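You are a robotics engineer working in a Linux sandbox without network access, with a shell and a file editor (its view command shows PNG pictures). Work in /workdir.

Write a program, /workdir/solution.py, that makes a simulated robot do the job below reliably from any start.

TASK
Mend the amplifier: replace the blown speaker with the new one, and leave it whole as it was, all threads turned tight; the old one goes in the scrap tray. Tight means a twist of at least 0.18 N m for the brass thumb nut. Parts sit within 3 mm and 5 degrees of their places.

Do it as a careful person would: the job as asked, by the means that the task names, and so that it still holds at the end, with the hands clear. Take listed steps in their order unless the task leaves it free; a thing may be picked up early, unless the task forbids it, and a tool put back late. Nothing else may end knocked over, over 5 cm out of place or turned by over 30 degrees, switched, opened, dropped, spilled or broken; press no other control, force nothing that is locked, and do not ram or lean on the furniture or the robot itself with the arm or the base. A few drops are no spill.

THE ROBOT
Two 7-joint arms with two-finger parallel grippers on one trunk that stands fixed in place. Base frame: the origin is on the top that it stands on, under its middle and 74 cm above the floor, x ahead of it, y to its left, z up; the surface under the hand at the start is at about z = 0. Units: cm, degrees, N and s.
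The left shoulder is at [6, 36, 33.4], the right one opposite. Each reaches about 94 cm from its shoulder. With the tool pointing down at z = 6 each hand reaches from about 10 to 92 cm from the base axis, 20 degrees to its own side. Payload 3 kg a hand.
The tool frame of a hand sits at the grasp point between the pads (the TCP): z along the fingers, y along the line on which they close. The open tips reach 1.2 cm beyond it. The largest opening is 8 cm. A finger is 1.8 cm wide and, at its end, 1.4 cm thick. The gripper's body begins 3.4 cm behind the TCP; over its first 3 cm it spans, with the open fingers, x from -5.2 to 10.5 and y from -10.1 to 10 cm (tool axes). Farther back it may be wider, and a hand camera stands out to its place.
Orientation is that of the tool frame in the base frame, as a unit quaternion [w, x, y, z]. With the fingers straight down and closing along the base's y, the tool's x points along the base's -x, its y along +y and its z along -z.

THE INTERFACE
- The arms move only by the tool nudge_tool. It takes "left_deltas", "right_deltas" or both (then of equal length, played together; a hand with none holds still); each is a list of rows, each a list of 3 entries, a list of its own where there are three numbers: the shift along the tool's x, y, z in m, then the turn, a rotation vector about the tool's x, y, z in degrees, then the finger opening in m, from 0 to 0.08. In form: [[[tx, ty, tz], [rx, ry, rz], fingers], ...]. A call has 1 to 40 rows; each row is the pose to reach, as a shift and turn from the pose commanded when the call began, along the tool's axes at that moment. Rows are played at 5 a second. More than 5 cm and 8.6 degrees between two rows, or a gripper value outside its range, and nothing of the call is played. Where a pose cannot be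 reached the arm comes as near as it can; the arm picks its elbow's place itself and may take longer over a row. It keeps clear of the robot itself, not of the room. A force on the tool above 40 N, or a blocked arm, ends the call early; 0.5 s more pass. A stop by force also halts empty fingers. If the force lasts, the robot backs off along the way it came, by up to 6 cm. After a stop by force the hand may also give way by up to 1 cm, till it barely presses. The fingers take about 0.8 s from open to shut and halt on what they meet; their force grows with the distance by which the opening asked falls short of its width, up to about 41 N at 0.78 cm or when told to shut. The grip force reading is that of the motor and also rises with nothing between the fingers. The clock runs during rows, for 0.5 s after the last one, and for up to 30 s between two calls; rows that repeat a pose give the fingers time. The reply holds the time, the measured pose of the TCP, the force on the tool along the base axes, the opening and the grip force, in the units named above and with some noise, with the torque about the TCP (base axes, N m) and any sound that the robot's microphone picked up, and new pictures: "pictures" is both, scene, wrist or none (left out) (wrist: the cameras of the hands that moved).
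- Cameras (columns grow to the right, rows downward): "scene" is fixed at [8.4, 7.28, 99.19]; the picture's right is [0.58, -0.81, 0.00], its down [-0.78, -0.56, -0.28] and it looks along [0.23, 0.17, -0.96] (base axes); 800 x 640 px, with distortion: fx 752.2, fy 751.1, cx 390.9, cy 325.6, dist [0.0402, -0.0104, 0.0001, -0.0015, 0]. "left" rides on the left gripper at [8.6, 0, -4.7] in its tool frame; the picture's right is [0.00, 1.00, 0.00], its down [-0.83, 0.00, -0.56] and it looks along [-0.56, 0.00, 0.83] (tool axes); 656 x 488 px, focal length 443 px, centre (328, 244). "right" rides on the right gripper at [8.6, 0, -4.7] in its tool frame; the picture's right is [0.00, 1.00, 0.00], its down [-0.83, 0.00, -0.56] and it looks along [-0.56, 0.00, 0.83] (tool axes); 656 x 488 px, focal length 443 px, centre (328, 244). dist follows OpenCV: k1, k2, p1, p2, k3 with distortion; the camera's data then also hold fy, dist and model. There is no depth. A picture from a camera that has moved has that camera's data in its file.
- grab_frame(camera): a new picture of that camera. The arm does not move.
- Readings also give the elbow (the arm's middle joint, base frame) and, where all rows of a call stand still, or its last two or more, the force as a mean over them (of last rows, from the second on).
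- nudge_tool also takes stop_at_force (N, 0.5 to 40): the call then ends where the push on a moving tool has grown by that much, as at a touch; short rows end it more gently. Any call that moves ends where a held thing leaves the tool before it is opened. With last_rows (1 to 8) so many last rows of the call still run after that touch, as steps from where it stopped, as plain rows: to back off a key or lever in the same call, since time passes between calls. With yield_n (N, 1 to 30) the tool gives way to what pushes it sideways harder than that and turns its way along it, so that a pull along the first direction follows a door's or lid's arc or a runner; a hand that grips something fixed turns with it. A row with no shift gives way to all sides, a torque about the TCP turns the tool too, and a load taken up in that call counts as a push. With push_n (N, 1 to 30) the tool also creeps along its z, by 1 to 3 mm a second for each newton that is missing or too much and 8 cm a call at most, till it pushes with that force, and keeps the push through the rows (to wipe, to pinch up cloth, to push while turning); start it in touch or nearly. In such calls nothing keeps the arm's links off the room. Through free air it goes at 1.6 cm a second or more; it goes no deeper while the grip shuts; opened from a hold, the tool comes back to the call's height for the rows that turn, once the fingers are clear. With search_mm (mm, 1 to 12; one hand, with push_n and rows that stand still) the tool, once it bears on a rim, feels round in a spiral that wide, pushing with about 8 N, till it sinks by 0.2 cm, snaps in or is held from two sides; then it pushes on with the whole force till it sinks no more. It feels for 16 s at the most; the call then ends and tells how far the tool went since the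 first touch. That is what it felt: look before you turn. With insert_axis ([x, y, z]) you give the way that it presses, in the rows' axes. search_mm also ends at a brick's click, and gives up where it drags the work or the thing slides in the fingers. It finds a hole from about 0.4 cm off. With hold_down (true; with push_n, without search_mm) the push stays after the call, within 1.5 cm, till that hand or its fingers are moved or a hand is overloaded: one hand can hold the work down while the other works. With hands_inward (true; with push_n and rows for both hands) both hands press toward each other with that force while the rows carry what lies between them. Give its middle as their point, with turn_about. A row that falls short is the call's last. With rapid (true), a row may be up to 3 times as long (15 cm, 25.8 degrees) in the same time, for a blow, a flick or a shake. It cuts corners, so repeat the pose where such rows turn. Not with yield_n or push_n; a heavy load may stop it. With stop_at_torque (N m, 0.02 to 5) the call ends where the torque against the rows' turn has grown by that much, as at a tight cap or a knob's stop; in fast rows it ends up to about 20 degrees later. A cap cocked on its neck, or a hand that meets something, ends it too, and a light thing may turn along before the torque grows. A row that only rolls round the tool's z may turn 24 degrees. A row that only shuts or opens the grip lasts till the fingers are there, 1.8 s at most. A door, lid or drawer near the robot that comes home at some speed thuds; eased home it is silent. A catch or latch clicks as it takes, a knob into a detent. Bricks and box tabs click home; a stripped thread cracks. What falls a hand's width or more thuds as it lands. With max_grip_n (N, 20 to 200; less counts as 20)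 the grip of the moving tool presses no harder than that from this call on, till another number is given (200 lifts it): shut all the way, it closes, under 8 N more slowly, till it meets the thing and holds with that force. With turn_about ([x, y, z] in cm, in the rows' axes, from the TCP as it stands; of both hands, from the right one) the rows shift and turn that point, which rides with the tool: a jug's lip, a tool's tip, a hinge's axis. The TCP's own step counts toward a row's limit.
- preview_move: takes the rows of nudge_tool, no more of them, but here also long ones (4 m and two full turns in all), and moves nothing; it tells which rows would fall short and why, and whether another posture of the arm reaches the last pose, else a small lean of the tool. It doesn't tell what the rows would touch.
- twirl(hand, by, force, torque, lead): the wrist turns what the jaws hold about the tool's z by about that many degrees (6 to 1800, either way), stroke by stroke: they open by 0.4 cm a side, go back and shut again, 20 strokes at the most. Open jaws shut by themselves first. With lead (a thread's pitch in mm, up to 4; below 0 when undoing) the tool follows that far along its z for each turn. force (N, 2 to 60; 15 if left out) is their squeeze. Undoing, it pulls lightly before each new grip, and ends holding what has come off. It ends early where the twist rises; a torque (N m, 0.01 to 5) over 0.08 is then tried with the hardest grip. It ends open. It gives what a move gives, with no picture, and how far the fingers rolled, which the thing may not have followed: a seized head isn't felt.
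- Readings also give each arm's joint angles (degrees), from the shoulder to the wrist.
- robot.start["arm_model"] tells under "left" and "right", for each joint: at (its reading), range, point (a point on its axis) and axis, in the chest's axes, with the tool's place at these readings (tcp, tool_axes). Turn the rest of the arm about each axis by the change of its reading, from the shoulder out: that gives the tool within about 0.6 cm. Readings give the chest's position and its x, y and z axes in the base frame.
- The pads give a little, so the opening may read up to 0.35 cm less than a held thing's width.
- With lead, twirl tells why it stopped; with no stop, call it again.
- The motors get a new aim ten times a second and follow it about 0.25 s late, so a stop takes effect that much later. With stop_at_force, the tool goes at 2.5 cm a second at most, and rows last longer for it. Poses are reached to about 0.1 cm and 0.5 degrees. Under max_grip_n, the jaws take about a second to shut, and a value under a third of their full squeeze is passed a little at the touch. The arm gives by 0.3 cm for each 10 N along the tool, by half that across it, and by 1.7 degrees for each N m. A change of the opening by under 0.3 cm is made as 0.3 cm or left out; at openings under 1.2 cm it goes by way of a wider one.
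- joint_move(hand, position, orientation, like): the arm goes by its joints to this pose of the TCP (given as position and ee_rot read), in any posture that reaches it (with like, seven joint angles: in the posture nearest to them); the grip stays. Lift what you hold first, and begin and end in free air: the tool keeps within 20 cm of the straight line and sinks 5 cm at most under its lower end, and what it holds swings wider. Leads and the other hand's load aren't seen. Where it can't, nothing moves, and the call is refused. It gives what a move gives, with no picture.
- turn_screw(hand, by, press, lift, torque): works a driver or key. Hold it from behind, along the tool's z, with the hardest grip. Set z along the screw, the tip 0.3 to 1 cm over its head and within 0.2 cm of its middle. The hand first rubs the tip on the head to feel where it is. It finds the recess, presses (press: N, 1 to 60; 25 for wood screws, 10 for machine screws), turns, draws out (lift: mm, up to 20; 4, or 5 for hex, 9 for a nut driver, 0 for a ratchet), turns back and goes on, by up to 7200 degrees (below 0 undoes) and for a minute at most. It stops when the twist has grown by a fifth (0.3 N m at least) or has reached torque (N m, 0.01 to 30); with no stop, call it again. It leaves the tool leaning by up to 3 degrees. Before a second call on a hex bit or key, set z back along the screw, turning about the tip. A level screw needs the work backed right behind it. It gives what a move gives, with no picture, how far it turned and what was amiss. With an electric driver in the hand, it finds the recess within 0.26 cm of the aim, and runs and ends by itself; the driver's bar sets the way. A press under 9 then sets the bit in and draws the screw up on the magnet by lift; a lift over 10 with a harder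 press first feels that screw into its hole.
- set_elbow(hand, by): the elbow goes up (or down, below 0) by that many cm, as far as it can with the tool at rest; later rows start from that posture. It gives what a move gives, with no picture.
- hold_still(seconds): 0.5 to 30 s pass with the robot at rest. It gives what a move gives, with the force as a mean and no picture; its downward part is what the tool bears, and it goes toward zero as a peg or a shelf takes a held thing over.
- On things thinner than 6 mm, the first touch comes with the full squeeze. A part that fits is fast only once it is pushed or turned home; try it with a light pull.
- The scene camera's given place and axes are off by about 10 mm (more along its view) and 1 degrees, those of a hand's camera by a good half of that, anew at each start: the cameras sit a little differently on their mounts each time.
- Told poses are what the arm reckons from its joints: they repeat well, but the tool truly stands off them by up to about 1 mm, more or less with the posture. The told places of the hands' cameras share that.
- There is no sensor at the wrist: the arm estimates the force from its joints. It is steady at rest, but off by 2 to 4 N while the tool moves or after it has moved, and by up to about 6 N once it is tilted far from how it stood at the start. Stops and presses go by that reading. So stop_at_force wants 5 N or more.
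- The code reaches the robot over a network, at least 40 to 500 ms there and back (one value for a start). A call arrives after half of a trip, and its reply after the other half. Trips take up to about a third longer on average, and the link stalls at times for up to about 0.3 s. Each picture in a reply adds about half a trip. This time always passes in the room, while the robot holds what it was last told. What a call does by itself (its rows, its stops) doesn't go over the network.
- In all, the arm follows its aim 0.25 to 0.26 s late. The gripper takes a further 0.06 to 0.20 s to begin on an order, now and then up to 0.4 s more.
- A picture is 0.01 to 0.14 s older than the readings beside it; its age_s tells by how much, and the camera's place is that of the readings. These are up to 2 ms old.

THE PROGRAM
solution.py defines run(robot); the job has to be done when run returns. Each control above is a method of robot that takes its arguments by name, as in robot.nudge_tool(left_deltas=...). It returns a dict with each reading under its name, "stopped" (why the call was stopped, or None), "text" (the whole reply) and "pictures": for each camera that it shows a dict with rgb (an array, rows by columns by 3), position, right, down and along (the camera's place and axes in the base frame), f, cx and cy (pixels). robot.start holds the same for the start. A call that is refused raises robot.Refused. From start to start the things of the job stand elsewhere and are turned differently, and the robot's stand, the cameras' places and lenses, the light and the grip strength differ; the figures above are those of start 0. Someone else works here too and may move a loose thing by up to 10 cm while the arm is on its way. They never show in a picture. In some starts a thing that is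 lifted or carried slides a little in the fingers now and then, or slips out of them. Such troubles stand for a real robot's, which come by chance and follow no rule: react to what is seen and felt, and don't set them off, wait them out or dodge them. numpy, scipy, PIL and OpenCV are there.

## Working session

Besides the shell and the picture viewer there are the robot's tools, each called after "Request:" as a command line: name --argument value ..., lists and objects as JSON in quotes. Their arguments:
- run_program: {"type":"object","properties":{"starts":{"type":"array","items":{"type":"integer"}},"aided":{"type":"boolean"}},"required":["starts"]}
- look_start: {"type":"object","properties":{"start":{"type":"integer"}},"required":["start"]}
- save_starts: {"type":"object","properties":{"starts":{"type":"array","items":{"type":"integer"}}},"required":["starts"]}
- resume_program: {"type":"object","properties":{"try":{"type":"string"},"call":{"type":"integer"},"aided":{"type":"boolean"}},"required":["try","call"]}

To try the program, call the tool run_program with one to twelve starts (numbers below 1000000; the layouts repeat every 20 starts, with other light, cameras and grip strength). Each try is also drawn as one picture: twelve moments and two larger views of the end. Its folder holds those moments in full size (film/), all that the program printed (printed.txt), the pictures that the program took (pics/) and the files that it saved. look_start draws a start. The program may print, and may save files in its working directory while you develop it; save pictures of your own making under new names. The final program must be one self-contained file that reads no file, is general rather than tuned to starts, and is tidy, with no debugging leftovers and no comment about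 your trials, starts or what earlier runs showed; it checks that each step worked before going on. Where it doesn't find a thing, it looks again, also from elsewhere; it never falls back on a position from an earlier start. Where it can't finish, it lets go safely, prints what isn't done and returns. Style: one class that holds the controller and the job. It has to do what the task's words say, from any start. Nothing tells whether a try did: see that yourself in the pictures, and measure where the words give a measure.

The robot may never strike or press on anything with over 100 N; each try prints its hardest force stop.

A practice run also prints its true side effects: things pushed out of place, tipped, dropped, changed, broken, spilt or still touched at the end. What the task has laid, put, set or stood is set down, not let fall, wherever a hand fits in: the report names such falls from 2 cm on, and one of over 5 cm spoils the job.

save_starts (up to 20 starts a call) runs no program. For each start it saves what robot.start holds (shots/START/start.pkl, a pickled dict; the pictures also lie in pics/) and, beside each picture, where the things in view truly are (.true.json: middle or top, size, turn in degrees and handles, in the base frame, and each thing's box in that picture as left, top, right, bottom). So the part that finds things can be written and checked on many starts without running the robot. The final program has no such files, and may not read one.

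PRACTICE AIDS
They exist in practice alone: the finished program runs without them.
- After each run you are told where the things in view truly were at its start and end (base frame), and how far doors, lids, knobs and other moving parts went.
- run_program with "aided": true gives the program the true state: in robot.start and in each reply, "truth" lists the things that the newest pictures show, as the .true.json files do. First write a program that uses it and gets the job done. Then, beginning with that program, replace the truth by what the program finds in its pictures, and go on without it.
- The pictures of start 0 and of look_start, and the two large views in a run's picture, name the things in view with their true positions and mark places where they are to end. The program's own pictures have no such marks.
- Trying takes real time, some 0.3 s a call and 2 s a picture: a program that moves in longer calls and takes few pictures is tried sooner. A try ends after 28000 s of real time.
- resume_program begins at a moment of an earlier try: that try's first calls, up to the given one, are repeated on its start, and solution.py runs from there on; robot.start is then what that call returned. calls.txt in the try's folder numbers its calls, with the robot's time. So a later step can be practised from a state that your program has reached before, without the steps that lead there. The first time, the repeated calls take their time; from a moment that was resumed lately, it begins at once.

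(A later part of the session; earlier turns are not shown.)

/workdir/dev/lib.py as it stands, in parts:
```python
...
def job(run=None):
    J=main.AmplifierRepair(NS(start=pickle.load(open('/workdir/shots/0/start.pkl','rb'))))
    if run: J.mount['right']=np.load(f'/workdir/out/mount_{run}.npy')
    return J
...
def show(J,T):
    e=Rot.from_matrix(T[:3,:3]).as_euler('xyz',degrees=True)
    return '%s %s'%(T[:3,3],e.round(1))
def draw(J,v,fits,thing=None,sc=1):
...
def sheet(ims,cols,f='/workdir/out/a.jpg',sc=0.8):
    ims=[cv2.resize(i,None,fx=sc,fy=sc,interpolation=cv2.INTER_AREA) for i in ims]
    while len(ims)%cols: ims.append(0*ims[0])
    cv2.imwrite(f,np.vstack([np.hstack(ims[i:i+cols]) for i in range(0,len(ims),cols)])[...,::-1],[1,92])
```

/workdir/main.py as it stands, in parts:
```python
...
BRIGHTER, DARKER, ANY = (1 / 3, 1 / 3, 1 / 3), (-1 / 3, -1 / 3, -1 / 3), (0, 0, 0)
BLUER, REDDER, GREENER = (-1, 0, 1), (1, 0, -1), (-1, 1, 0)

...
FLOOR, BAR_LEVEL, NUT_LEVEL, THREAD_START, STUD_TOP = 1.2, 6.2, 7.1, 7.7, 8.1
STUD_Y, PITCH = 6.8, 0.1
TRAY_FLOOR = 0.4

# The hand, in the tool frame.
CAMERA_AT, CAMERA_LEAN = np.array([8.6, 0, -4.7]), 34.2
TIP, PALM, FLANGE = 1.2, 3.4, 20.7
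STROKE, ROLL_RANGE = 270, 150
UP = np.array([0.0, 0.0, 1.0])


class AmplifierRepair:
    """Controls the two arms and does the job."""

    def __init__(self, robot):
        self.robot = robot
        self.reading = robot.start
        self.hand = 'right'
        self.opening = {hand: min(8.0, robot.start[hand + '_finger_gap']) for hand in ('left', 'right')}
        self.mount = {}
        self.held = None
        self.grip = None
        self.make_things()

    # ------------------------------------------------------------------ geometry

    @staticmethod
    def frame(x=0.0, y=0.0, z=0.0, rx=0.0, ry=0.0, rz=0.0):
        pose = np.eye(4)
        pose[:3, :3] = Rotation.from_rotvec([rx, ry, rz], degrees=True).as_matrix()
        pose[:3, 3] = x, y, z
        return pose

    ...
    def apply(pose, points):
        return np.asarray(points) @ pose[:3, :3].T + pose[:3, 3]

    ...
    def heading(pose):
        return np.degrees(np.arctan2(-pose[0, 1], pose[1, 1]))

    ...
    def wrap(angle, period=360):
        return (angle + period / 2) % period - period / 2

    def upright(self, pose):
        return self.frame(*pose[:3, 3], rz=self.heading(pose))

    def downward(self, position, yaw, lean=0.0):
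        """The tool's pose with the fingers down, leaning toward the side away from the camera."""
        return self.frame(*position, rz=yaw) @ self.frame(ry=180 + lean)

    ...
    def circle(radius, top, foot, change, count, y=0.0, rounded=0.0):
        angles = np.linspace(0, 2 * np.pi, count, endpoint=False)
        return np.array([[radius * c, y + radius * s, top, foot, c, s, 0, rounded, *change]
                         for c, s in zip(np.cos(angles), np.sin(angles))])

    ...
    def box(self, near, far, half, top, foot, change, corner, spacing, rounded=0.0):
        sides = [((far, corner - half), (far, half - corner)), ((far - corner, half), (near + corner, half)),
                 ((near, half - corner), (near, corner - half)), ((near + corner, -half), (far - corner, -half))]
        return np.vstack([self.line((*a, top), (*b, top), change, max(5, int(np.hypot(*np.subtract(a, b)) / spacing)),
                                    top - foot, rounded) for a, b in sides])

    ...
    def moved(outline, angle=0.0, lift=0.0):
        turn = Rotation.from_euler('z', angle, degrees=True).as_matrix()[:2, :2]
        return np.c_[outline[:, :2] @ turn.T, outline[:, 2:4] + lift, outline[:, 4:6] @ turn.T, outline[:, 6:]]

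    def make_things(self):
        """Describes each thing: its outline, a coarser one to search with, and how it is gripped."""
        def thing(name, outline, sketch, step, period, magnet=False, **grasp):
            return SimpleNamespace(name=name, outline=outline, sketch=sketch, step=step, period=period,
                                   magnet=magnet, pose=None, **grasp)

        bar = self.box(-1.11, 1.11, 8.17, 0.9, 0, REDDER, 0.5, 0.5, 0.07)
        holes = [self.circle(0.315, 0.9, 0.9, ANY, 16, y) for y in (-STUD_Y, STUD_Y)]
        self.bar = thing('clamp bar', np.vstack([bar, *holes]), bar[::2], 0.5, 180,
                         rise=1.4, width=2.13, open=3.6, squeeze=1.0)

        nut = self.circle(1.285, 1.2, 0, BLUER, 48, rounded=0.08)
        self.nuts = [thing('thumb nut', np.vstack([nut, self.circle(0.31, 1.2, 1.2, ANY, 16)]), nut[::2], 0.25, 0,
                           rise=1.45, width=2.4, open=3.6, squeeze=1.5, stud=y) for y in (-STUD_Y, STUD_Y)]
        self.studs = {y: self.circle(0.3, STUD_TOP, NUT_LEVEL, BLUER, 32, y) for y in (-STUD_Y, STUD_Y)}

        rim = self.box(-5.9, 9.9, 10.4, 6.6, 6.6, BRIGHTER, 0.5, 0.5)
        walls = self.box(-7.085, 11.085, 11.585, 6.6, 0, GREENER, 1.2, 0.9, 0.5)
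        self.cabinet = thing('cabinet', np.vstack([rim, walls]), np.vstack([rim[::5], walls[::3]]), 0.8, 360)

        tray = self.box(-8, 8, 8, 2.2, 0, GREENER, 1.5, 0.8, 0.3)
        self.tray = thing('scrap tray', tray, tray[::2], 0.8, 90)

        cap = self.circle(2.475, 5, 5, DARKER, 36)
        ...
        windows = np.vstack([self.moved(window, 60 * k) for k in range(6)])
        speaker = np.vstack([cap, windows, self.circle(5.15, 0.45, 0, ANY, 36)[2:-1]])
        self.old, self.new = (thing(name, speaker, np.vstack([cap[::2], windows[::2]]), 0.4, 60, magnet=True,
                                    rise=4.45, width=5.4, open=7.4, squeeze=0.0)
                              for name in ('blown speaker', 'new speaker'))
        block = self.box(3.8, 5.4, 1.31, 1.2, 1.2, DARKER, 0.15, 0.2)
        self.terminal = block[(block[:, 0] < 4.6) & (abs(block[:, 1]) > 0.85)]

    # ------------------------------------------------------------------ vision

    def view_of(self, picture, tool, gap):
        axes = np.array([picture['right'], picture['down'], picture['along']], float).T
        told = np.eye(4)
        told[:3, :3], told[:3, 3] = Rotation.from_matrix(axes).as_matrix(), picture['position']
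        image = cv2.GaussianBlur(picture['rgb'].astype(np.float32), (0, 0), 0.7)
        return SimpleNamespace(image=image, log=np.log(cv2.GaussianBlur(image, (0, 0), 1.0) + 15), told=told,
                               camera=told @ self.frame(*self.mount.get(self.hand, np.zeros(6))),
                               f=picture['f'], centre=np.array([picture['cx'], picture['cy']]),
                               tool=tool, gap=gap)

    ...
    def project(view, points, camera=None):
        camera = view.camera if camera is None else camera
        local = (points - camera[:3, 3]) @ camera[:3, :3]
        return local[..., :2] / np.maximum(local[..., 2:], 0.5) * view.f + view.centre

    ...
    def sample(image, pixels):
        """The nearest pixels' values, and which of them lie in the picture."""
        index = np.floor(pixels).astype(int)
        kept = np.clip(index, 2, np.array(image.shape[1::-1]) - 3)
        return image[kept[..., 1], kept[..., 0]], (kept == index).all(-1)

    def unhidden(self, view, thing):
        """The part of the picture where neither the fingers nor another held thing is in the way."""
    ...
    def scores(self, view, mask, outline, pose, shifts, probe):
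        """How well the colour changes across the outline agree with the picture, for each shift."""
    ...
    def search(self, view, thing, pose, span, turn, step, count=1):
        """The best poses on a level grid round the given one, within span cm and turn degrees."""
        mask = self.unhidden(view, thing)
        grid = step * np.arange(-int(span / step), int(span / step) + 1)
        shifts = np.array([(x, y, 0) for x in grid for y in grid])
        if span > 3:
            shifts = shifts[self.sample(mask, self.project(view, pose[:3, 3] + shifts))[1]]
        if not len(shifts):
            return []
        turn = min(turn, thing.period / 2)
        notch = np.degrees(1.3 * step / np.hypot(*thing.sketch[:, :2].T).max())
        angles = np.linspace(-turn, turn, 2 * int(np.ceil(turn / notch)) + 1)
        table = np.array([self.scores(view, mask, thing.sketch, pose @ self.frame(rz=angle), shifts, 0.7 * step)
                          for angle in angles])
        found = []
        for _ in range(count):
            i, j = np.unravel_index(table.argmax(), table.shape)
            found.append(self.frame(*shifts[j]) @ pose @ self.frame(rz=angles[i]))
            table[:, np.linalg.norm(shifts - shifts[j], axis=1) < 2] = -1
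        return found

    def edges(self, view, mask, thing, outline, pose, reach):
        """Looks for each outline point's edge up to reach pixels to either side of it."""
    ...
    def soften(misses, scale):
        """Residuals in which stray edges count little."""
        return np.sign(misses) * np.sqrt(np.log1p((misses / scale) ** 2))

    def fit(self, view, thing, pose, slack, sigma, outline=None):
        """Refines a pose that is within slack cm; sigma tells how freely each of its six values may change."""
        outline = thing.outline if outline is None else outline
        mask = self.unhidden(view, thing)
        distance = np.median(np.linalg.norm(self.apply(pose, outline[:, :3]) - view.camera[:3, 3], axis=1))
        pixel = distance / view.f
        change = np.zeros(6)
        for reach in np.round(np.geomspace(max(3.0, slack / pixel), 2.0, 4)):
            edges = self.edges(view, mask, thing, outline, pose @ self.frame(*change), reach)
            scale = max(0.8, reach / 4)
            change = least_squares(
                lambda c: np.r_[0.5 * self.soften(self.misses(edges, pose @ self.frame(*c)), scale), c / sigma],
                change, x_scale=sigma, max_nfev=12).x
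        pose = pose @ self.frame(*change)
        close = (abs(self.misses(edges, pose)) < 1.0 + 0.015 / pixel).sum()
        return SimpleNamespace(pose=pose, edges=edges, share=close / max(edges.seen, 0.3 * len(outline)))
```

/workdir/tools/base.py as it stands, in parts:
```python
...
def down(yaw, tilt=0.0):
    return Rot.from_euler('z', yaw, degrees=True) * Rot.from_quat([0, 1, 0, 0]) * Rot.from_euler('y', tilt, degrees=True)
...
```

View /workdir/out/a.jpg

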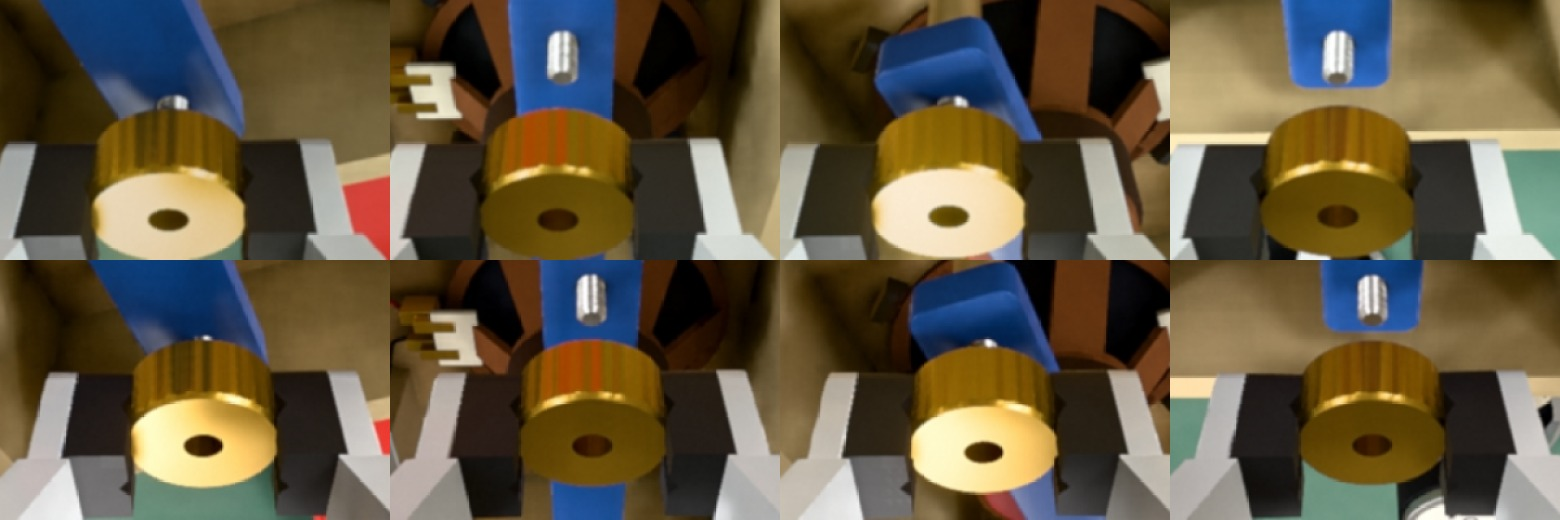

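```bash
cd /workdir; python - <<'EOF'
s=open('main.py').read()
s=s.replace("holes = [self.circle(0.315, 0.9, 0.9, ANY, 16, y) for y","holes = [self.circle(-0.315, 0.9, 0.9, LESS_BLUE, 16, y) for y")
s=s.replace("self.circle(0.31, 1.2, 1.2, ANY, 16)","self.circle(-0.31, 1.2, 1.2, DARKER, 16)")
s=s.replace("BLUER, REDDER, GREENER = (-1, 0, 1), (1, 0, -1), (-1, 1, 0)","BLUER, REDDER, GREENER, LESS_BLUE = (-1, 0, 1), (1, 0, -1), (-1, 1, 0), (0, 0, -1)")
s=s.replace("        self.studs = {y: self.circle(0.3, STUD_TOP, NUT_LEVEL, BLUER, 32, y) for y in (-STUD_Y, STUD_Y)}\n","")
s=s.replace("rise=1.45, width=2.4","rise=1.5, width=2.4")
s=s.replace("Rotation.from_matrix(axes).as_matrix(), picture['position']","Rotation.from_matrix(axes).as_matrix(), self.apply(tool, CAMERA_AT)")
s=s.replace("""        turn = min(turn, thing.period / 2)
        notch = np.degrees(1.3 * step / np.hypot(*thing.sketch[:, :2].T).max())
""","""        outline = thing.sketch if step >= thing.step else thing.outline
        turn = min(turn, thing.period / 2)
        notch = np.degrees(1.3 * step / np.hypot(*outline[:, :2].T).max())
""")
s=s.replace("self.scores(view, mask, thing.sketch, pose","self.scores(view, mask, outline, pose")
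s=s.replace("""    def fit(self, view, thing, pose, slack, sigma, outline=None):
        \"\"\"Refines a pose that is within slack cm; sigma tells how freely each of its six values may change.\"\"\"
        outline = thing.outline if outline is None else outline
        mask = self.unhidden(view, thing)
""","""    def fit(self, view, thing, pose, slack, sigma):
        \"\"\"Refines a pose that is within slack cm; sigma tells how freely each of its six values may change.\"\"\"
        outline, mask = thing.outline, self.unhidden(view, thing)
""")
s=s.replace("""        self.grip = None
        self.make_things()
""","""        self.grip = None
        self.board = None
        self.level = BOARD
        self.front = np.inf
        self.to_do = []
        self.make_things()
""")
s=s.replace("TRAY_FLOOR = 0.4\n","BOARD, TRAY_FLOOR, HIGHEST = 0.9, 0.4, 8.3\n")
s=s.replace("""UP = np.array([0.0, 0.0, 1.0])
""","""UP = np.array([0.0, 0.0, 1.0])

# How freely a fit may change x, y, z and the turns about them.
LOOSE = np.array([1.0, 1.0, 0.3, 1.0, 1.0, 5.0])
STEADY = np.array([0.25, 0.25, 0.12, 0.25, 0.25, 0.6])
IN_HAND = np.array([0.3, 0.3, 0.2, 2.0, 2.0, 3.0])
UNCALIBRATED = np.array([1.0, 1.0, 1.0, 1.5, 1.5, 3.0])

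ATTEMPTS = 5
TIGHT = 0.3
""")
s+='''
    def label_is_red(self, view, pose):
        label = self.apply(pose, self.circle(1.8, 5, 5, ANY, 24)[:, :3])
        colours = self.sample(view.log, self.project(view, label))[0]
        return np.median(colours[:, 0] - colours[:, 1]) > 0.6

    def with_terminal(self, view, speaker, pose):
        """The speaker's pose turned to the spoke that bears the terminal block, or None if that doesn't show."""
        mask = self.unhidden(view, speaker)
        poses = [pose @ self.frame(rz=60 * k) for k in range(6)]
        marks = np.array([self.scores(view, mask, self.terminal, each, np.zeros((1, 3)), 0.2)[0] for each in poses])
        best, second = np.sort(marks)[:-3:-1]
        return poses[marks.argmax()] if best > 0.5 and best - second > 0.25 else None

    def spot(self, view, thing, guess, span, turn, sigma=LOOSE):
        """Looks for a thing in one picture. Notes its pose and returns the fit, or None."""
        for pose in self.search(view, thing, guess, span, turn, thing.step, 3 if span > 3 else 1):
            pose = self.search(view, thing, pose, thing.step, 2, thing.step / 3)[0]
            fit = self.fit(view, thing, pose, thing.step / 2, sigma)
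            if fit.share < 0.5:
                continue
            if thing in self.nuts and any(other is not thing and other.pose is not None
                                          and np.linalg.norm((other.pose - fit.pose)[:3, 3]) < 1.5
                                          for other in self.nuts):
                continue
            if thing.magnet and self.label_is_red(view, fit.pose) != (thing is self.old):
                continue
            thing.pose = fit.pose
            return fit
        return None

    def spot_cabinet(self, view):
        """Follows the small shifts of the cabinet; False if it isn't where it was."""
        fit = self.fit(view, self.cabinet, self.upright(self.cabinet.pose), 0.3, STEADY)
        if fit.share > 0.45:
            self.cabinet.pose = fit.pose
        return fit.share > 0.45

    def measure_grip(self, view):
        """Notes how the held part lies in the fingers."""
        part, expected = self.held, view.tool @ self.grip
        fits = [self.fit(view, part, expected, 0.15, IN_HAND)]
        for drop in (0.0, 0.4, -0.4):
            pose = self.search(view, part, self.frame(z=-drop) @ expected, 0.9, 6, 0.12)[0]
            fits.append(self.fit(view, part, pose, 0.2, IN_HAND))
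        best = max(fits, key=lambda fit: fit.share)
        if best.share < 0.4:
            raise LookupError(f'the {part.name} does not lie in the fingers as it should')
        self.grip = np.linalg.inv(view.tool) @ best.pose

    def board_in_scene(self):
        """The middle of what the scene camera shows of the green board, or None."""
        picture = self.robot.start['pictures']['scene']
        view = self.view_of(picture, np.eye(4), 0)
        view.camera[:3, 3] = picture['position']
        points = np.array([(x, y, BOARD) for x in range(10, 80) for y in range(-60, 61)])
        colours, inside = self.sample(view.log, self.project(view, points))
        green = inside & (colours[:, 1] - colours[:, 0] > 0.2) & (colours[:, 1] > colours[:, 2] - 0.05)
        return np.median(points[green], axis=0) if green.sum() > 100 else None

    def map_board(self, view):
        """Notes, on a 1 cm grid round the cabinet, where the board lies bare."""
        def hue(points):
            colours, inside = self.sample(view.log, self.project(view, self.apply(self.cabinet.pose, points)))
            return colours[..., 1:] - colours[..., :1], inside

        green = np.median(hue(self.box(-9, 13, 13.5, 0, 0, ANY, 0, 1.0)[:, :3])[0], axis=0)
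        grid = np.array([[(x, y, 0) for y in range(-40, 41)] for x in range(-40, 41)])
        hues, inside = hue(grid)
        bare = inside & (np.linalg.norm(hues - green, axis=-1) < 0.3)
        bare = cv2.morphologyEx(bare.astype(np.uint8), cv2.MORPH_OPEN, np.ones((3, 3), np.uint8))
        self.board = SimpleNamespace(bare=bare, pose=self.upright(self.cabinet.pose) @ self.frame(-40.5, -40.5))
        self.front = np.percentile(self.apply(self.cabinet.pose, grid[bare > 0])[:, 0], 99)

    # ------------------------------------------------------------------ controller

    def read(self, name):
        return self.reading[f'{self.hand}_{name}']

    def tool(self):
        w, x, y, z = self.read('ee_rot')
        return self.frame(*self.read('position'), *Rotation.from_quat([x, y, z, w]).as_rotvec(degrees=True))

    def shoulder(self, hand=None):
        return np.add(self.robot.start['arm_model'][hand or self.hand]['point'][0], self.robot.start['chest position'])

    def side(self):
        return 1 if self.hand == 'left' else -1

    def middle_yaw(self, position):
        """The tool's heading there when the wrist is in the middle of its range."""
        dx, dy, _ = position - self.shoulder()
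        return np.degrees(np.arctan2(dy, dx)) + self.side() * WRIST_MIDDLE

    def roll_of(self, pose):
        """How far the wrist is from the middle of its range at this pose of the tool."""
        return self.wrap(self.heading(pose) - self.middle_yaw(pose[:3, 3]))

    def play(self, rows, **options):
        """Plays rows of (shift, turn, opening); True if they ran to their end."""
        deltas = [[[float(v) / 100 for v in shift], [float(v) for v in turn], opening / 100]
                  for shift, turn, opening in rows]
        self.reading = self.robot.nudge_tool(**{f'{self.hand}_deltas': deltas}, **options)
        self.opening[self.hand] = rows[-1][2]
        if self.held is not None and self.read('finger_gap') < self.held.width - 0.6:
            part, self.held = self.held, None
            part.pose = self.upright(self.tool() @ self.grip)
            part.pose[2, 3] = self.level
            raise LookupError(f'the {part.name} slipped out of the fingers')
        return not self.reading['stopped']

    def jaws(self, opening, **options):
        self.play([((0, 0, 0), (0, 0, 0), opening)], **options)

    def snapshot(self):
        self.jaws(self.opening[self.hand], pictures='wrist')
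        return self.view_of(self.reading['pictures'][self.hand], self.tool(), self.read('finger_gap'))

    def move(self, goal, step=3.0, **options):
        """Moves the tool straight to a pose, rolling the way that the wrist allows; True unless stopped."""
        start = self.tool()
        rolled = self.side() * (self.read('joint angles')[6] - WRIST_MIDDLE)
        turn = self.middle_yaw(goal[:3, 3]) + self.roll_of(goal) - self.middle_yaw(start[:3, 3]) - rolled
        turn += self.wrap(self.heading(goal) - self.heading(start) - turn)
        lean = Rotation.from_matrix((self.frame(rz=turn) @ start)[:3, :3].T @ goal[:3, :3]).as_rotvec(degrees=True)
        shift = (goal - start)[:3, 3]
        count = int(max(np.linalg.norm(shift) / step, (abs(turn) + np.linalg.norm(lean)) / 8)) + 1
        path = []
        for part in np.linspace(0, 1, count + 1):
            path.append(self.frame(rz=part * turn) @ start @ self.frame(0, 0, 0, *(part * lean)))
            path[-1][:3, 3] = start[:3, 3] + part * shift
        for first in range(0, count, 40):
            steps = [np.linalg.inv(path[first]) @ pose for pose in path[first + 1:first + 41]]
            rows = [(each[:3, 3], Rotation.from_matrix(each[:3, :3]).as_rotvec(degrees=True), self.opening[self.hand])
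                    for each in steps]
            if not self.play(rows, **options):
                return False
        return True

    def raised(self, pose, height):
        return self.frame(z=height) @ pose

    def travel(self, goal):
        """Goes up, across above everything on the board, and down to a pose in free air."""
        clear = self.level + HIGHEST + 1.3 + (self.held.rise if self.held is not None else TIP)
        here = self.tool()
        stops = [self.raised(here, clear - here[2, 3])] if here[2, 3] < clear - 0.5 else []
        stops += [self.raised(goal, clear - goal[2, 3])] if goal[2, 3] < clear - 0.5 else []
        for pose in stops + [goal]:
            if not self.move(pose):
                self.jaws(self.opening[self.hand])
                raise LookupError('the arm was stopped on its way')

    def descend(self, goal, force):
        """Feels its way down to a pose of the tool; returns how far above it the tool ends."""
        for _ in range(4):
            before = self.tool()[2, 3]
            if self.move(goal, 0.3, stop_at_force=force) or before - self.tool()[2, 3] < 0.08:
                break
        return self.tool()[2, 3] - goal[2, 3]

    def roll(self, angle, opening, sink=0.0, pace=22, **options):
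        """Sets the jaws and then rolls the tool, clockwise as seen from above, sinking by so much."""
        count = int(abs(angle) / pace) + 1
        rows = [((0, 0, sink * k / count), (0, 0, angle * k / count), opening) for k in range(count + 1)]
        return self.play(rows, **options)

    def rest(self):
        """Takes the hand up and out to its own side."""
        here = self.tool()
        if here[2, 3] < REST_HEIGHT - 1:
            self.move(self.raised(here, REST_HEIGHT - here[2, 3]))
        position = np.array([self.shoulder()[0] + 28, self.cabinet.pose[1, 3] + 42 * self.side(), REST_HEIGHT])
        self.move(self.downward(position, 0))

    def use(self, hand):
        """Makes this hand the working one."""
        if hand != self.hand:
            self.rest()
            self.hand = hand
        if hand not in self.mount:
            self.calibrate()

    # ------------------------------------------------------------------ planning

    def obstacles(self, without=None):
        things = [self.cabinet, self.tray, self.bar, self.old, self.new, *self.nuts]
        points = [self.apply(thing.pose, thing.outline[::2, :3]) for thing in things
                  if thing is not without and thing.pose is not None]
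        points.append(self.apply(self.cabinet.pose, [(0, y, STUD_TOP) for y in (-STUD_Y, STUD_Y)]))
        return np.vstack(points)

    def strain(self, tool, obstacles=None, opening=0.0):
        """How unfit a pose of the tool is: 0 if it is in easy reach and the hand has room."""
        reach = np.linalg.norm(self.apply(tool, (0, 0, -FLANGE)) - self.shoulder())
        cost = max(0, 35 - reach) / 3 + max(0, reach - 78) + max(0, abs(self.roll_of(tool)) - ROLL_RANGE)
        corners = self.apply(tool, HAND_CORNERS)
        cost += max(0, np.minimum(corners[:, 0] - self.front - 1, 30 - corners[:, 2]).max())
        if obstacles is not None:
            x, y, z = self.apply(np.linalg.inv(tool), obstacles).T
            palm = np.maximum(abs(x - 2.65) - 7.85, abs(y) - 10.1)[z < 0.35 - PALM]
            fingers = np.maximum(abs(x) - 0.9, abs(abs(y) - opening / 2 - 0.9) - 0.9)[z < TIP]
            cost += 10 * (max(0, 0.8 - palm.min(initial=9)) + max(0, 0.5 - fingers.min(initial=9)))
        return cost

    def grasp(self, part, pose, yaw):
        return self.downward(self.apply(pose, part.rise * UP), yaw)

    def best_grasp(self, part, goal):
        """The way to grip a part that suits both where it lies and where it is to go."""
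        obstacles = self.obstacles(part)

        def cost(turn):
            here, there = (self.grasp(part, pose, self.heading(pose) + turn) for pose in (part.pose, goal))
            ends = (here, there) if part.period else (here,)
            return sum(self.strain(end, obstacles, part.open) + abs(self.roll_of(end)) / 300 for end in ends)

        turn = min((90, 270) if part is self.bar else range(0, 360, 10), key=cost)
        return self.grasp(part, part.pose, self.heading(part.pose) + turn)

    def free_place(self, part, extra):
        """A bare place on the board, near the part's own, where the hand has room to set it down."""
        rim = part.outline[::3, :3] * [1, 1, 0] + np.c_[part.outline[::3, 4:6], np.zeros(len(part.outline[::3]))]
        obstacles = np.vstack([self.obstacles(part), extra])
        best, lowest = None, np.inf
        for x, y in np.argwhere(self.board.bare):
            for yaw in (0, 90) if part is self.bar else (0,):
                local = self.frame(x + 0.5, y + 0.5, rz=yaw)
                pose = self.board.pose @ local
                cost = np.linalg.norm((pose - part.pose)[:2, 3]) / 10
                if cost > lowest or not self.sample(self.board.bare, self.apply(local, rim)[:, 1::-1])[0].all():
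                    continue
                if np.linalg.norm(self.apply(pose, rim)[:, None, :2] - obstacles[:, :2], axis=2).min() < 0.8:
                    continue
                for turn in (90, 270) if part is self.bar else (0, 90, 180, 270):
                    tool = self.grasp(part, pose, self.heading(pose) + turn)
                    total = cost + self.strain(tool, obstacles, part.open) + abs(self.roll_of(tool)) / 300
                    if total < lowest:
                        best, lowest = SimpleNamespace(pose=pose, tool=tool), total
        if best is None:
            raise RuntimeError(f'there is no room on the board for the {part.name}')
        return best

    def viewpoint(self, target, distance, yaw, lean):
        """The tool's pose from which the hand camera looks at a point."""
        tool = self.downward((0, 0, 0), yaw, lean)
        along = self.apply(tool @ self.frame(ry=-CAMERA_LEAN), UP)
        tool[:3, 3] = target - distance * along - self.apply(tool, CAMERA_AT)
        return tool

    def look(self, target, distance, yaws=range(0, 360, 30), lean=CAMERA_LEAN):
        """Takes a picture of a point, from the easiest of the given headings."""
        roll = self.roll_of(self.tool())
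        options = [(self.viewpoint(target, distance, yaw, each), abs(each - lean) / 30)
                   for yaw in yaws for each in (0, 17, CAMERA_LEAN)]
        self.travel(min(options, key=lambda o: self.strain(o[0]) + o[1] + abs(self.roll_of(o[0]) - roll) / 200)[0])
        return self.snapshot()

    # ------------------------------------------------------------------ finding things

    def calibrate(self):
        """Finds how this hand's camera sits on its mount, from pictures of the cabinet from several sides."""
        self.mount[self.hand] = np.zeros(6)
        sightings = []
        for roll, lean, distance in ((-110, 34, 44), (-110, 34, 25), (-110, 0, 25), (-35, 17, 28), (45, 0, 26),
                                     (125, 17, 26), (125, 34, 36)):
            middle = self.apply(self.cabinet.pose, (2, 0, HIGHEST))
            yaw = self.middle_yaw(middle) - self.side() * roll
            view = self.look(middle, distance, [yaw], lean)
            before = self.cabinet.pose
            fit = self.spot(view, self.cabinet, self.upright(before), 2.9, 4, UNCALIBRATED)
            if fit is None:
                sightings = []
                self.find(self.cabinet)
                continue
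            sightings.append(fit.edges)
            self.solve_mount(sightings)
        if len(sightings) < 4:
            del self.mount[self.hand]
            raise LookupError('the cabinet was seen from too few sides')

    def solve_mount(self, sightings):
        guess = self.upright(self.cabinet.pose)

        def residuals(values):
            mount, pose = self.frame(*values[:6]), guess @ self.frame(*values[6:9], rz=values[9])
            misses = [self.misses(edges, pose, edges.view.told @ mount) for edges in sightings]
            return np.r_[0.25 * self.soften(np.concatenate(misses), 2.5) * 2.5, values[:6] / 0.6,
                         (pose[2, 3] - BOARD) / 0.2]

        values = least_squares(residuals, np.r_[self.mount[self.hand], np.zeros(4)], max_nfev=60).x
        self.mount[self.hand] = values[:6]
        self.cabinet.pose = guess @ self.frame(*values[6:9], rz=values[9])
        self.level = self.cabinet.pose[2, 3]

    def find(self, thing):
        """Looks for a thing from above its last known place, then from higher up and from all round."""
        centre = self.apply(thing.pose, (0, 0, 0))
        for distance, dx, dy in ((34, 0, 0), (46, 0, 0), (40, 0, 14), (40, 0, -14), (40, -10, 0), (40, 10, 0)):
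            view = self.look(centre + (dx, dy, 0), distance)
            guess = self.upright(thing.pose)
            guess[2, 3] = self.level
            if self.spot(view, thing, guess, 26, 45 if thing is self.cabinet else 180):
                return
        raise RuntimeError(f'the {thing.name} was not found')

    def survey(self):
        """Finds the cabinet, the tray and room on the board."""
        guess = self.board_in_scene()
        places = ([] if guess is None else [guess]) + [np.array([35, y, BOARD]) for y in (0, 30, -30)]
        whole = SimpleNamespace(**vars(self.cabinet))
        whole.sketch = np.vstack([whole.sketch, self.moved(self.bar.sketch[::2], lift=BAR_LEVEL)])
        for place in places:
            self.cabinet.pose = self.frame(*place)
            worker = min(('left', 'right'), key=lambda hand: abs(np.linalg.norm(place - self.shoulder(hand)) - 65))
            self.hand = 'left' if worker == 'right' else 'right'
            self.rest()
            self.hand = worker
            self.move(self.raised(self.tool(), max(0, REST_HEIGHT - self.tool()[2, 3])))
            if self.spot(self.look(place, 48, [0]), whole, self.frame(*place), 20, 180, UNCALIBRATED):
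                break
        else:
            raise RuntimeError('the amplifier was not found')
        self.cabinet.pose = whole.pose
        self.use(worker)
        view = self.look(self.apply(self.cabinet.pose, (2, 0, 0)), 50, [self.heading(self.cabinet.pose)])
        self.map_board(view)
        for thing in (self.tray, self.new):
            if not self.spot(view, thing, self.upright(self.cabinet.pose), 36, 180):
                thing.pose = None
        for part in (self.old, self.bar, *self.nuts):
            part.pose = self.seat(part)
        return worker

    def seat(self, part):
        """Where a part belongs in the cabinet."""
        if part in self.nuts:
            return self.cabinet.pose @ self.frame(0, part.stud, NUT_LEVEL)
        return self.cabinet.pose @ self.frame(z=BAR_LEVEL if part is self.bar else FLOOR)
'''
s=s.replace("STROKE, ROLL_RANGE = 270, 150\n","""HAND_CORNERS = [(x, y, -PALM) for x in (-5.2, 10.5) for y in (-10.1, 10.1)] + [
    (x, y, -FLANGE) for x in (-5, 5) for y in (-5, 5)]
STROKE, ROLL_RANGE, WRIST_MIDDLE, REST_HEIGHT = 270, 145, -45, 38
""")
open('main.py','w').write(s)
EOF
cat > dev/t3.py <<'EOF'
from lib import *
from main import *
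ims=[]
for run in ['007_start2','007_start13']:
    J=job(); J.mount['right']=np.zeros(6); J.cabinet.pose=J.frame(30,19,0.9); S=[]
    for n in ['r_over','r_c0','r_c1','r_c2','r_c3','r_c4']:
        v=view(J,run,n); t=time.time(); f=J.spot(v,J.cabinet,J.upright(J.cabinet.pose),2.9,4,UNCALIBRATED); S.append(f.edges); J.solve_mount(S)
        print(n,round(f.share,2),J.mount['right'],show(J,J.cabinet.pose),[round(np.median(abs(J.misses(e,J.cabinet.pose,e.view.told@J.frame(*J.mount['right'])))),2) for e in S],round(time.time()-t,1))
    np.save(f'/workdir/out/mount_{run}.npy',J.mount['right'])
    v=view(J,run,'r_over'); J.map_board(v); print(J.front)
    for th in (J.tray,J.new): f=J.spot(v,th,J.cabinet.pose,36,180); print(th.name,f and (show(J,f.pose),f.share))
    if f: print(J.with_terminal(v,J.new,J.new.pose))
    for p in (J.old,J.bar,*J.nuts): p.pose=J.seat(p)
    t=time.time(); extra=J.apply(J.tray.pose@J.frame(z=.4),J.old.outline[::2,:3])
    for p in (J.bar,*J.nuts):
        b=J.free_place(p,extra); print(p.name,show(J,b.pose),J.heading(b.tool),J.strain(b.tool,np.vstack([J.obstacles(p),extra]),p.open),time.time()-t); extra=np.vstack([extra,J.apply(b.pose,p.outline[:,:3])])
    cv2.imwrite('/workdir/out/b.png',cv2.resize(J.board.bare*255,None,fx=6,fy=6,interpolation=0))
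    C=J.cabinet.pose
    for n,part,y in [('n0_off',J.nuts[0],-6.8),('n0_held',J.nuts[0],-6.8),('n1_off',J.nuts[1],6.8),('n1_held',J.nuts[1],6.8),('bar_grip',J.bar,0),('bar_held',J.bar,0),('old_held',J.old,0)]:
        v=view(J,run,n); J.held=part; t=time.time()
        J.grip=np.linalg.inv(v.tool)@J.frame(*(v.tool[:3,3]-[0,0,part.rise]),rz=0)
        J.measure_grip(v); J.cabinet.pose=C; ok=J.spot_cabinet(v); P=v.tool@J.grip
        fits=[(part,P),(J.cabinet,J.cabinet.pose)]
        print(n,'grip',J.grip[:3,3],'| cab',show(J,J.cabinet.pose),ok,'| rel',show(J,J.frame(0,-y,0)@np.linalg.inv(J.cabinet.pose)@P),round(time.time()-t,1))
        if 'held' in n: ims.append(draw(J,v,fits))
    J.held=None
    for n,part,g in [('n0_park',J.nuts[0],(23,-5,.9)),('n1_park',J.nuts[1],(23,5,.9)),('bar_park',J.bar,(23,-5,.9)),('park_top',J.bar,(23,-5,.9)),('park_top',J.nuts[0],(23,-5,.9)),('old_tray',J.old,(33,-5,1.3)),('old_top',J.old,(33,15,2.1)),('old_above',J.old,(33,15,2.1))]:
        v=view(J,run,n); t=time.time(); f=J.spot(v,part,J.frame(*g),12,180); print(n,part.name,f and (show(J,f.pose),round(f.share,2)),round(time.time()-t,1))
        if f and part.magnet: T=J.with_terminal(v,part,f.pose); print('   terminal',None if T is None else J.heading(T))
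sheet(ims,4,sc=0.72)
EOF
sed -i 's/if thing in self.nuts and any/if self.is_nut(thing) and any/; s/if part in self.nuts:/if self.is_nut(part):/' main.py
python - <<'EOF'
s=open('/workdir/main.py').read()
s=s.replace("    # ------------------------------------------------------------------ vision\n","""    def is_nut(self, thing):
        return any(thing is nut for nut in self.nuts)

    # ------------------------------------------------------------------ vision
""")
open('/workdir/main.py','w').write(s)
EOF
cd dev; python t3.py
```

```text
r_over 1.0 [-0.    0.   -0.28  0.02  0.04  0.  ] [30.05 18.28  0.87] [0.  0.  0.7] [np.float64(0.32)] 0.1
r_c0 0.97 [-0.    0.   -0.24 -0.1   0.17  0.  ] [30.14 18.38  0.87] [0.  0.  0.7] [np.float64(0.36), np.float64(0.14)] 0.1
r_c1 0.83 [ 0.    0.02 -0.16 -0.12  0.18  0.34] [30.17 18.4   0.79] [0.  0.  0.3] [np.float64(0.34), np.float64(0.13), np.float64(0.17)] 0.1
r_c2 0.99 [ 0.52 -0.03 -0.16 -0.11  0.22  0.39] [30.11 18.95  0.78] [0.  0.  0.3] [np.float64(0.34), np.float64(0.13), np.float64(0.19), np.float64(0.18)] 0.1
r_c3 1.0 [ 0.52 -0.06 -0.16 -0.13  0.19  0.44] [30.09 18.92  0.78] [0.  0.  0.2] [np.float64(0.36), np.float64(0.18), np.float64(0.25), np.float64(0.45), np.float64(0.36)] 0.1
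r_c4 0.94 [ 0.52 -0.05 -0.17 -0.11  0.19  0.48] [30.09 18.91  0.79] [0.  0.  0.2] [np.float64(0.37), np.float64(0.17), np.float64(0.29), np.float64(0.45), np.float64(0.26), np.float64(0.3)] 0.1
46.11502086065128
scrap tray ('[37.15 -3.17  1.19] [ 0.3 -0.2  0.3]', np.float64(1.0))
new speaker ('[33.29 49.96  0.51] [ 0.6 -0.1 10.8]', np.float64(0.7815126050420168))
[[ 0.98 -0.19  0.   33.29]
 [ 0.19  0.98 -0.01 49.96]
 [ 0.    0.01  1.    0.51]
 [ 0.    0.    0.    1.  ]]
clamp bar [20.15 -2.12  0.79] [0.  0.  0.2] 90.17799998656679 0.0 0.12947487831115723
thumb nut [25.16 -4.1   0.79] [0.  0.  0.2] 0.17799998656678642 0.0 0.2598869800567627
thumb nut [20.03 37.88  0.79] [0.  0.  0.2] -89.82200001343324 0.9377693862099932 0.5664656162261963
n0_off grip [-0.11  0.07  1.45] | cab [30.09 18.91  0.79] [0.  0.  0.2] False | rel [-0.13 -0.08  8.12] [-0.7  0.7 -0.2] 0.1
n0_held grip [-0.05  0.06  1.44] | cab [29.95 18.95  0.78] [ 0.1 -0.1 -0. ] True | rel [-0.    0.1   9.74] [-0.4  0.5  0. ] 0.1
n1_off grip [-0.06  0.08  1.49] | cab [29.97 18.89  0.77] [-0.1  0.  -0. ] True | rel [0.1  0.   8.08] [-0.1  0.   0. ] 0.1
n1_held grip [-0.12  0.06  1.53] | cab [29.98 18.98  0.83] [ 0.  -0.2 -0.1] True | rel [-0.08  0.17  9.64] [ 0.3 -0.2  0.1] 0.1
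bar_grip grip [0.08 0.07 1.44] | cab [30.09 18.91  0.79] [0.  0.  0.2] False | rel [-0.1  -0.01  6.28] [-0.   0.  -0.2] 0.4
bar_held grip [0.08 0.07 1.48] | cab [29.96 18.91  0.86] [ 0.  -0.2 -0.1] True | rel [-0.02  0.04  9.6 ] [-0.5  0.2  0. ] 0.4
old_held grip [0.   0.04 4.46] | cab [30.   18.91  0.84] [ 0.  -0.1 -0.1] True | rel [-0.07  0.07 10.21] [ 0.9 -0.2  0.1] 0.4
n0_park thumb nut ('[19.93 -8.    0.8 ] [-0.2 -0.  -0. ]', np.float64(1.0)) 0.1
n1_park thumb nut ('[19.9   2.02  0.82] [-0.2 -0.1  0. ]', np.float64(1.0)) 0.1
bar_park clamp bar ('[24.98 -3.09  0.87] [-0.2  0.   0. ]', np.float64(1.0)) 0.6
park_top clamp bar ('[24.99 -3.    0.95] [ 0.  -0.1  0.2]', np.float64(0.85)) 0.8
park_top thumb nut ('[20.05 -8.08  0.62] [-0.4 -0.1 -0. ]', np.float64(0.88)) 0.1
old_tray blown speaker ('[36.98 -3.21  1.17] [ 1.5 -0.2  0.1]', np.float64(0.69)) 0.5
   terminal 0.1076507000680943
old_top blown speaker ('[29.99 19.01  2.12] [-0.1 -0.1 -0. ]', np.float64(0.96)) 0.6
   terminal -0.001574595755865487
old_above blown speaker ('[29.98 18.99  1.94] [ 1.7 -0.3  0.8]', np.float64(0.73)) 0.5
   terminal 0.8304307737227901
r_over 1.0 [-0.    0.   -0.52 -0.03 -0.03 -0.  ] [29.6  19.16  0.84] [0.  0.  0.6] [np.float64(0.26)] 0.0
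r_c0 1.0 [-0.    0.01 -0.56 -0.5   0.02 -0.  ] [29.96 19.2   0.84] [0.  0.  0.6] [np.float64(0.19), np.float64(0.17)] 0.0
r_c1 0.83 [ 0.    0.33 -0.58 -0.51 -0.13  0.88] [30.3  19.12  0.86] [ 0.   0.  -0.3] [np.float64(0.19), np.float64(0.29), np.float64(0.34)] 0.0
r_c2 1.0 [ 0.01  0.17 -0.6  -0.43 -0.12  0.9 ] [30.08 19.14  0.84] [ 0.   0.  -0.4] [np.float64(0.26), np.float64(0.3), np.float64(0.36), np.float64(0.2)] 0.0
r_c3 1.0 [ 0.02  0.14 -0.6  -0.44 -0.13  0.95] [30.06 19.13  0.83] [ 0.   0.  -0.4] [np.float64(0.29), np.float64(0.35), np.float64(0.38), np.float64(0.29), np.float64(0.23)] 0.0
r_c4 0.94 [-0.02  0.13 -0.62 -0.46 -0.1   0.95] [30.07 19.12  0.83] [ 0.   0.  -0.4] [np.float64(0.32), np.float64(0.3), np.float64(0.31), np.float64(0.32), np.float64(0.31), np.float64(0.47)] 0.0
46.25960157635901
scrap tray ('[36.91 -3.06  1.21] [ 0.4 -0.3 -0.3]', np.float64(1.0))
new speaker ('[26.15 40.65  0.82] [ 0.5  0.1 -6.2]', np.float64(0.8106060606060606))
[[-0.59  0.81  0.   26.15]
 [-0.81 -0.59 -0.01 40.65]
 [-0.01 -0.01  1.    0.82]
 [ 0.    0.    0.    1.  ]]
clamp bar [19.93 -1.81  0.83] [ 0.   0.  -0.4] 89.59806799982492 0.0 0.04456663131713867
thumb nut [24.91 -3.84  0.83] [ 0.   0.  -0.4] -0.40193200017507236 0.0 0.10439348220825195
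thumb nut [24.88 -8.84  0.83] [ 0.   0.  -0.4] -0.40193200017507236 3.9621202070866293 0.3021364212036133
n0_off grip [0.04 0.05 1.48] | cab [30.07 19.12  0.83] [ 0.   0.  -0.4] False | rel [ 0.04 -0.11  8.06] [-1.6  0.3  0.4] 0.1
n0_held grip [0.12 0.03 1.43] | cab [30.02 18.99  0.86] [ 0.4 -0.1 -0.9] True | rel [ 0.05 -0.03  9.76] [-0.6  0.1  0.9] 0.1
n1_off grip [-0.    0.03  1.39] | cab [29.89 18.95  0.84] [-0.1  0.  -0.6] True | rel [0.08 0.03 8.12] [-0.4  0.5  0.6] 0.1
n1_held grip [-0.06  0.03  1.56] | cab [29.93 18.94  0.88] [ 0.2  0.1 -0.6] True | rel [0.05 0.17 9.59] [-0.6  0.6  0.6] 0.1
bar_grip grip [-0.23  0.03  1.37] | cab [30.07 19.12  0.83] [ 0.   0.  -0.4] False | rel [-0.14  0.13  6.23] [ 0.2 -0.6 -0.3] 0.3
bar_held grip [0.08 0.03 1.41] | cab [29.95 18.97  0.92] [ 0.2 -0.  -0.7] True | rel [ 0.09 -0.03  9.7 ] [0.2 0.2 0.5] 0.3
old_held grip [0.   0.01 4.59] | cab [29.92 19.13  0.75] [ 0.1 -0.  -0.8] True | rel [ 0.07 -0.05 10.15] [0.3 0.  0.2] 0.4
n0_park thumb nut ('[20.03 -8.15  0.79] [-0.  0. -0.]', np.float64(1.0)) 0.1
n1_park thumb nut ('[20.    2.    0.89] [0.1 0.  0. ]', np.float64(1.0)) 0.1
bar_park clamp bar ('[24.93 -3.07  0.92] [ 0.2  0.  -0.3]', np.float64(1.0)) 0.7
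park_top clamp bar ('[24.91 -2.99  0.99] [ 0.2 -0.1 -0.2]', np.float64(0.87)) 0.9
park_top thumb nut ('[19.96 -8.02  0.67] [-0.4 -0.2 -0. ]', np.float64(0.92)) 0.1
old_tray blown speaker ('[36.99 -3.12  1.26] [ 0.4  0.  -0.5]', np.float64(0.83)) 0.5
   terminal -0.45503025768880895
old_top blown speaker ('[29.9  19.16  2.1 ] [ 0.2 -0.2 -0.6]', np.float64(0.95)) 0.7
   terminal -0.5831544143625648
old_above blown speaker ('[29.95 18.99  1.93] [2.1 0.1 0. ]', np.float64(0.66)) 0.5
   terminal 0.019610569532302086
```

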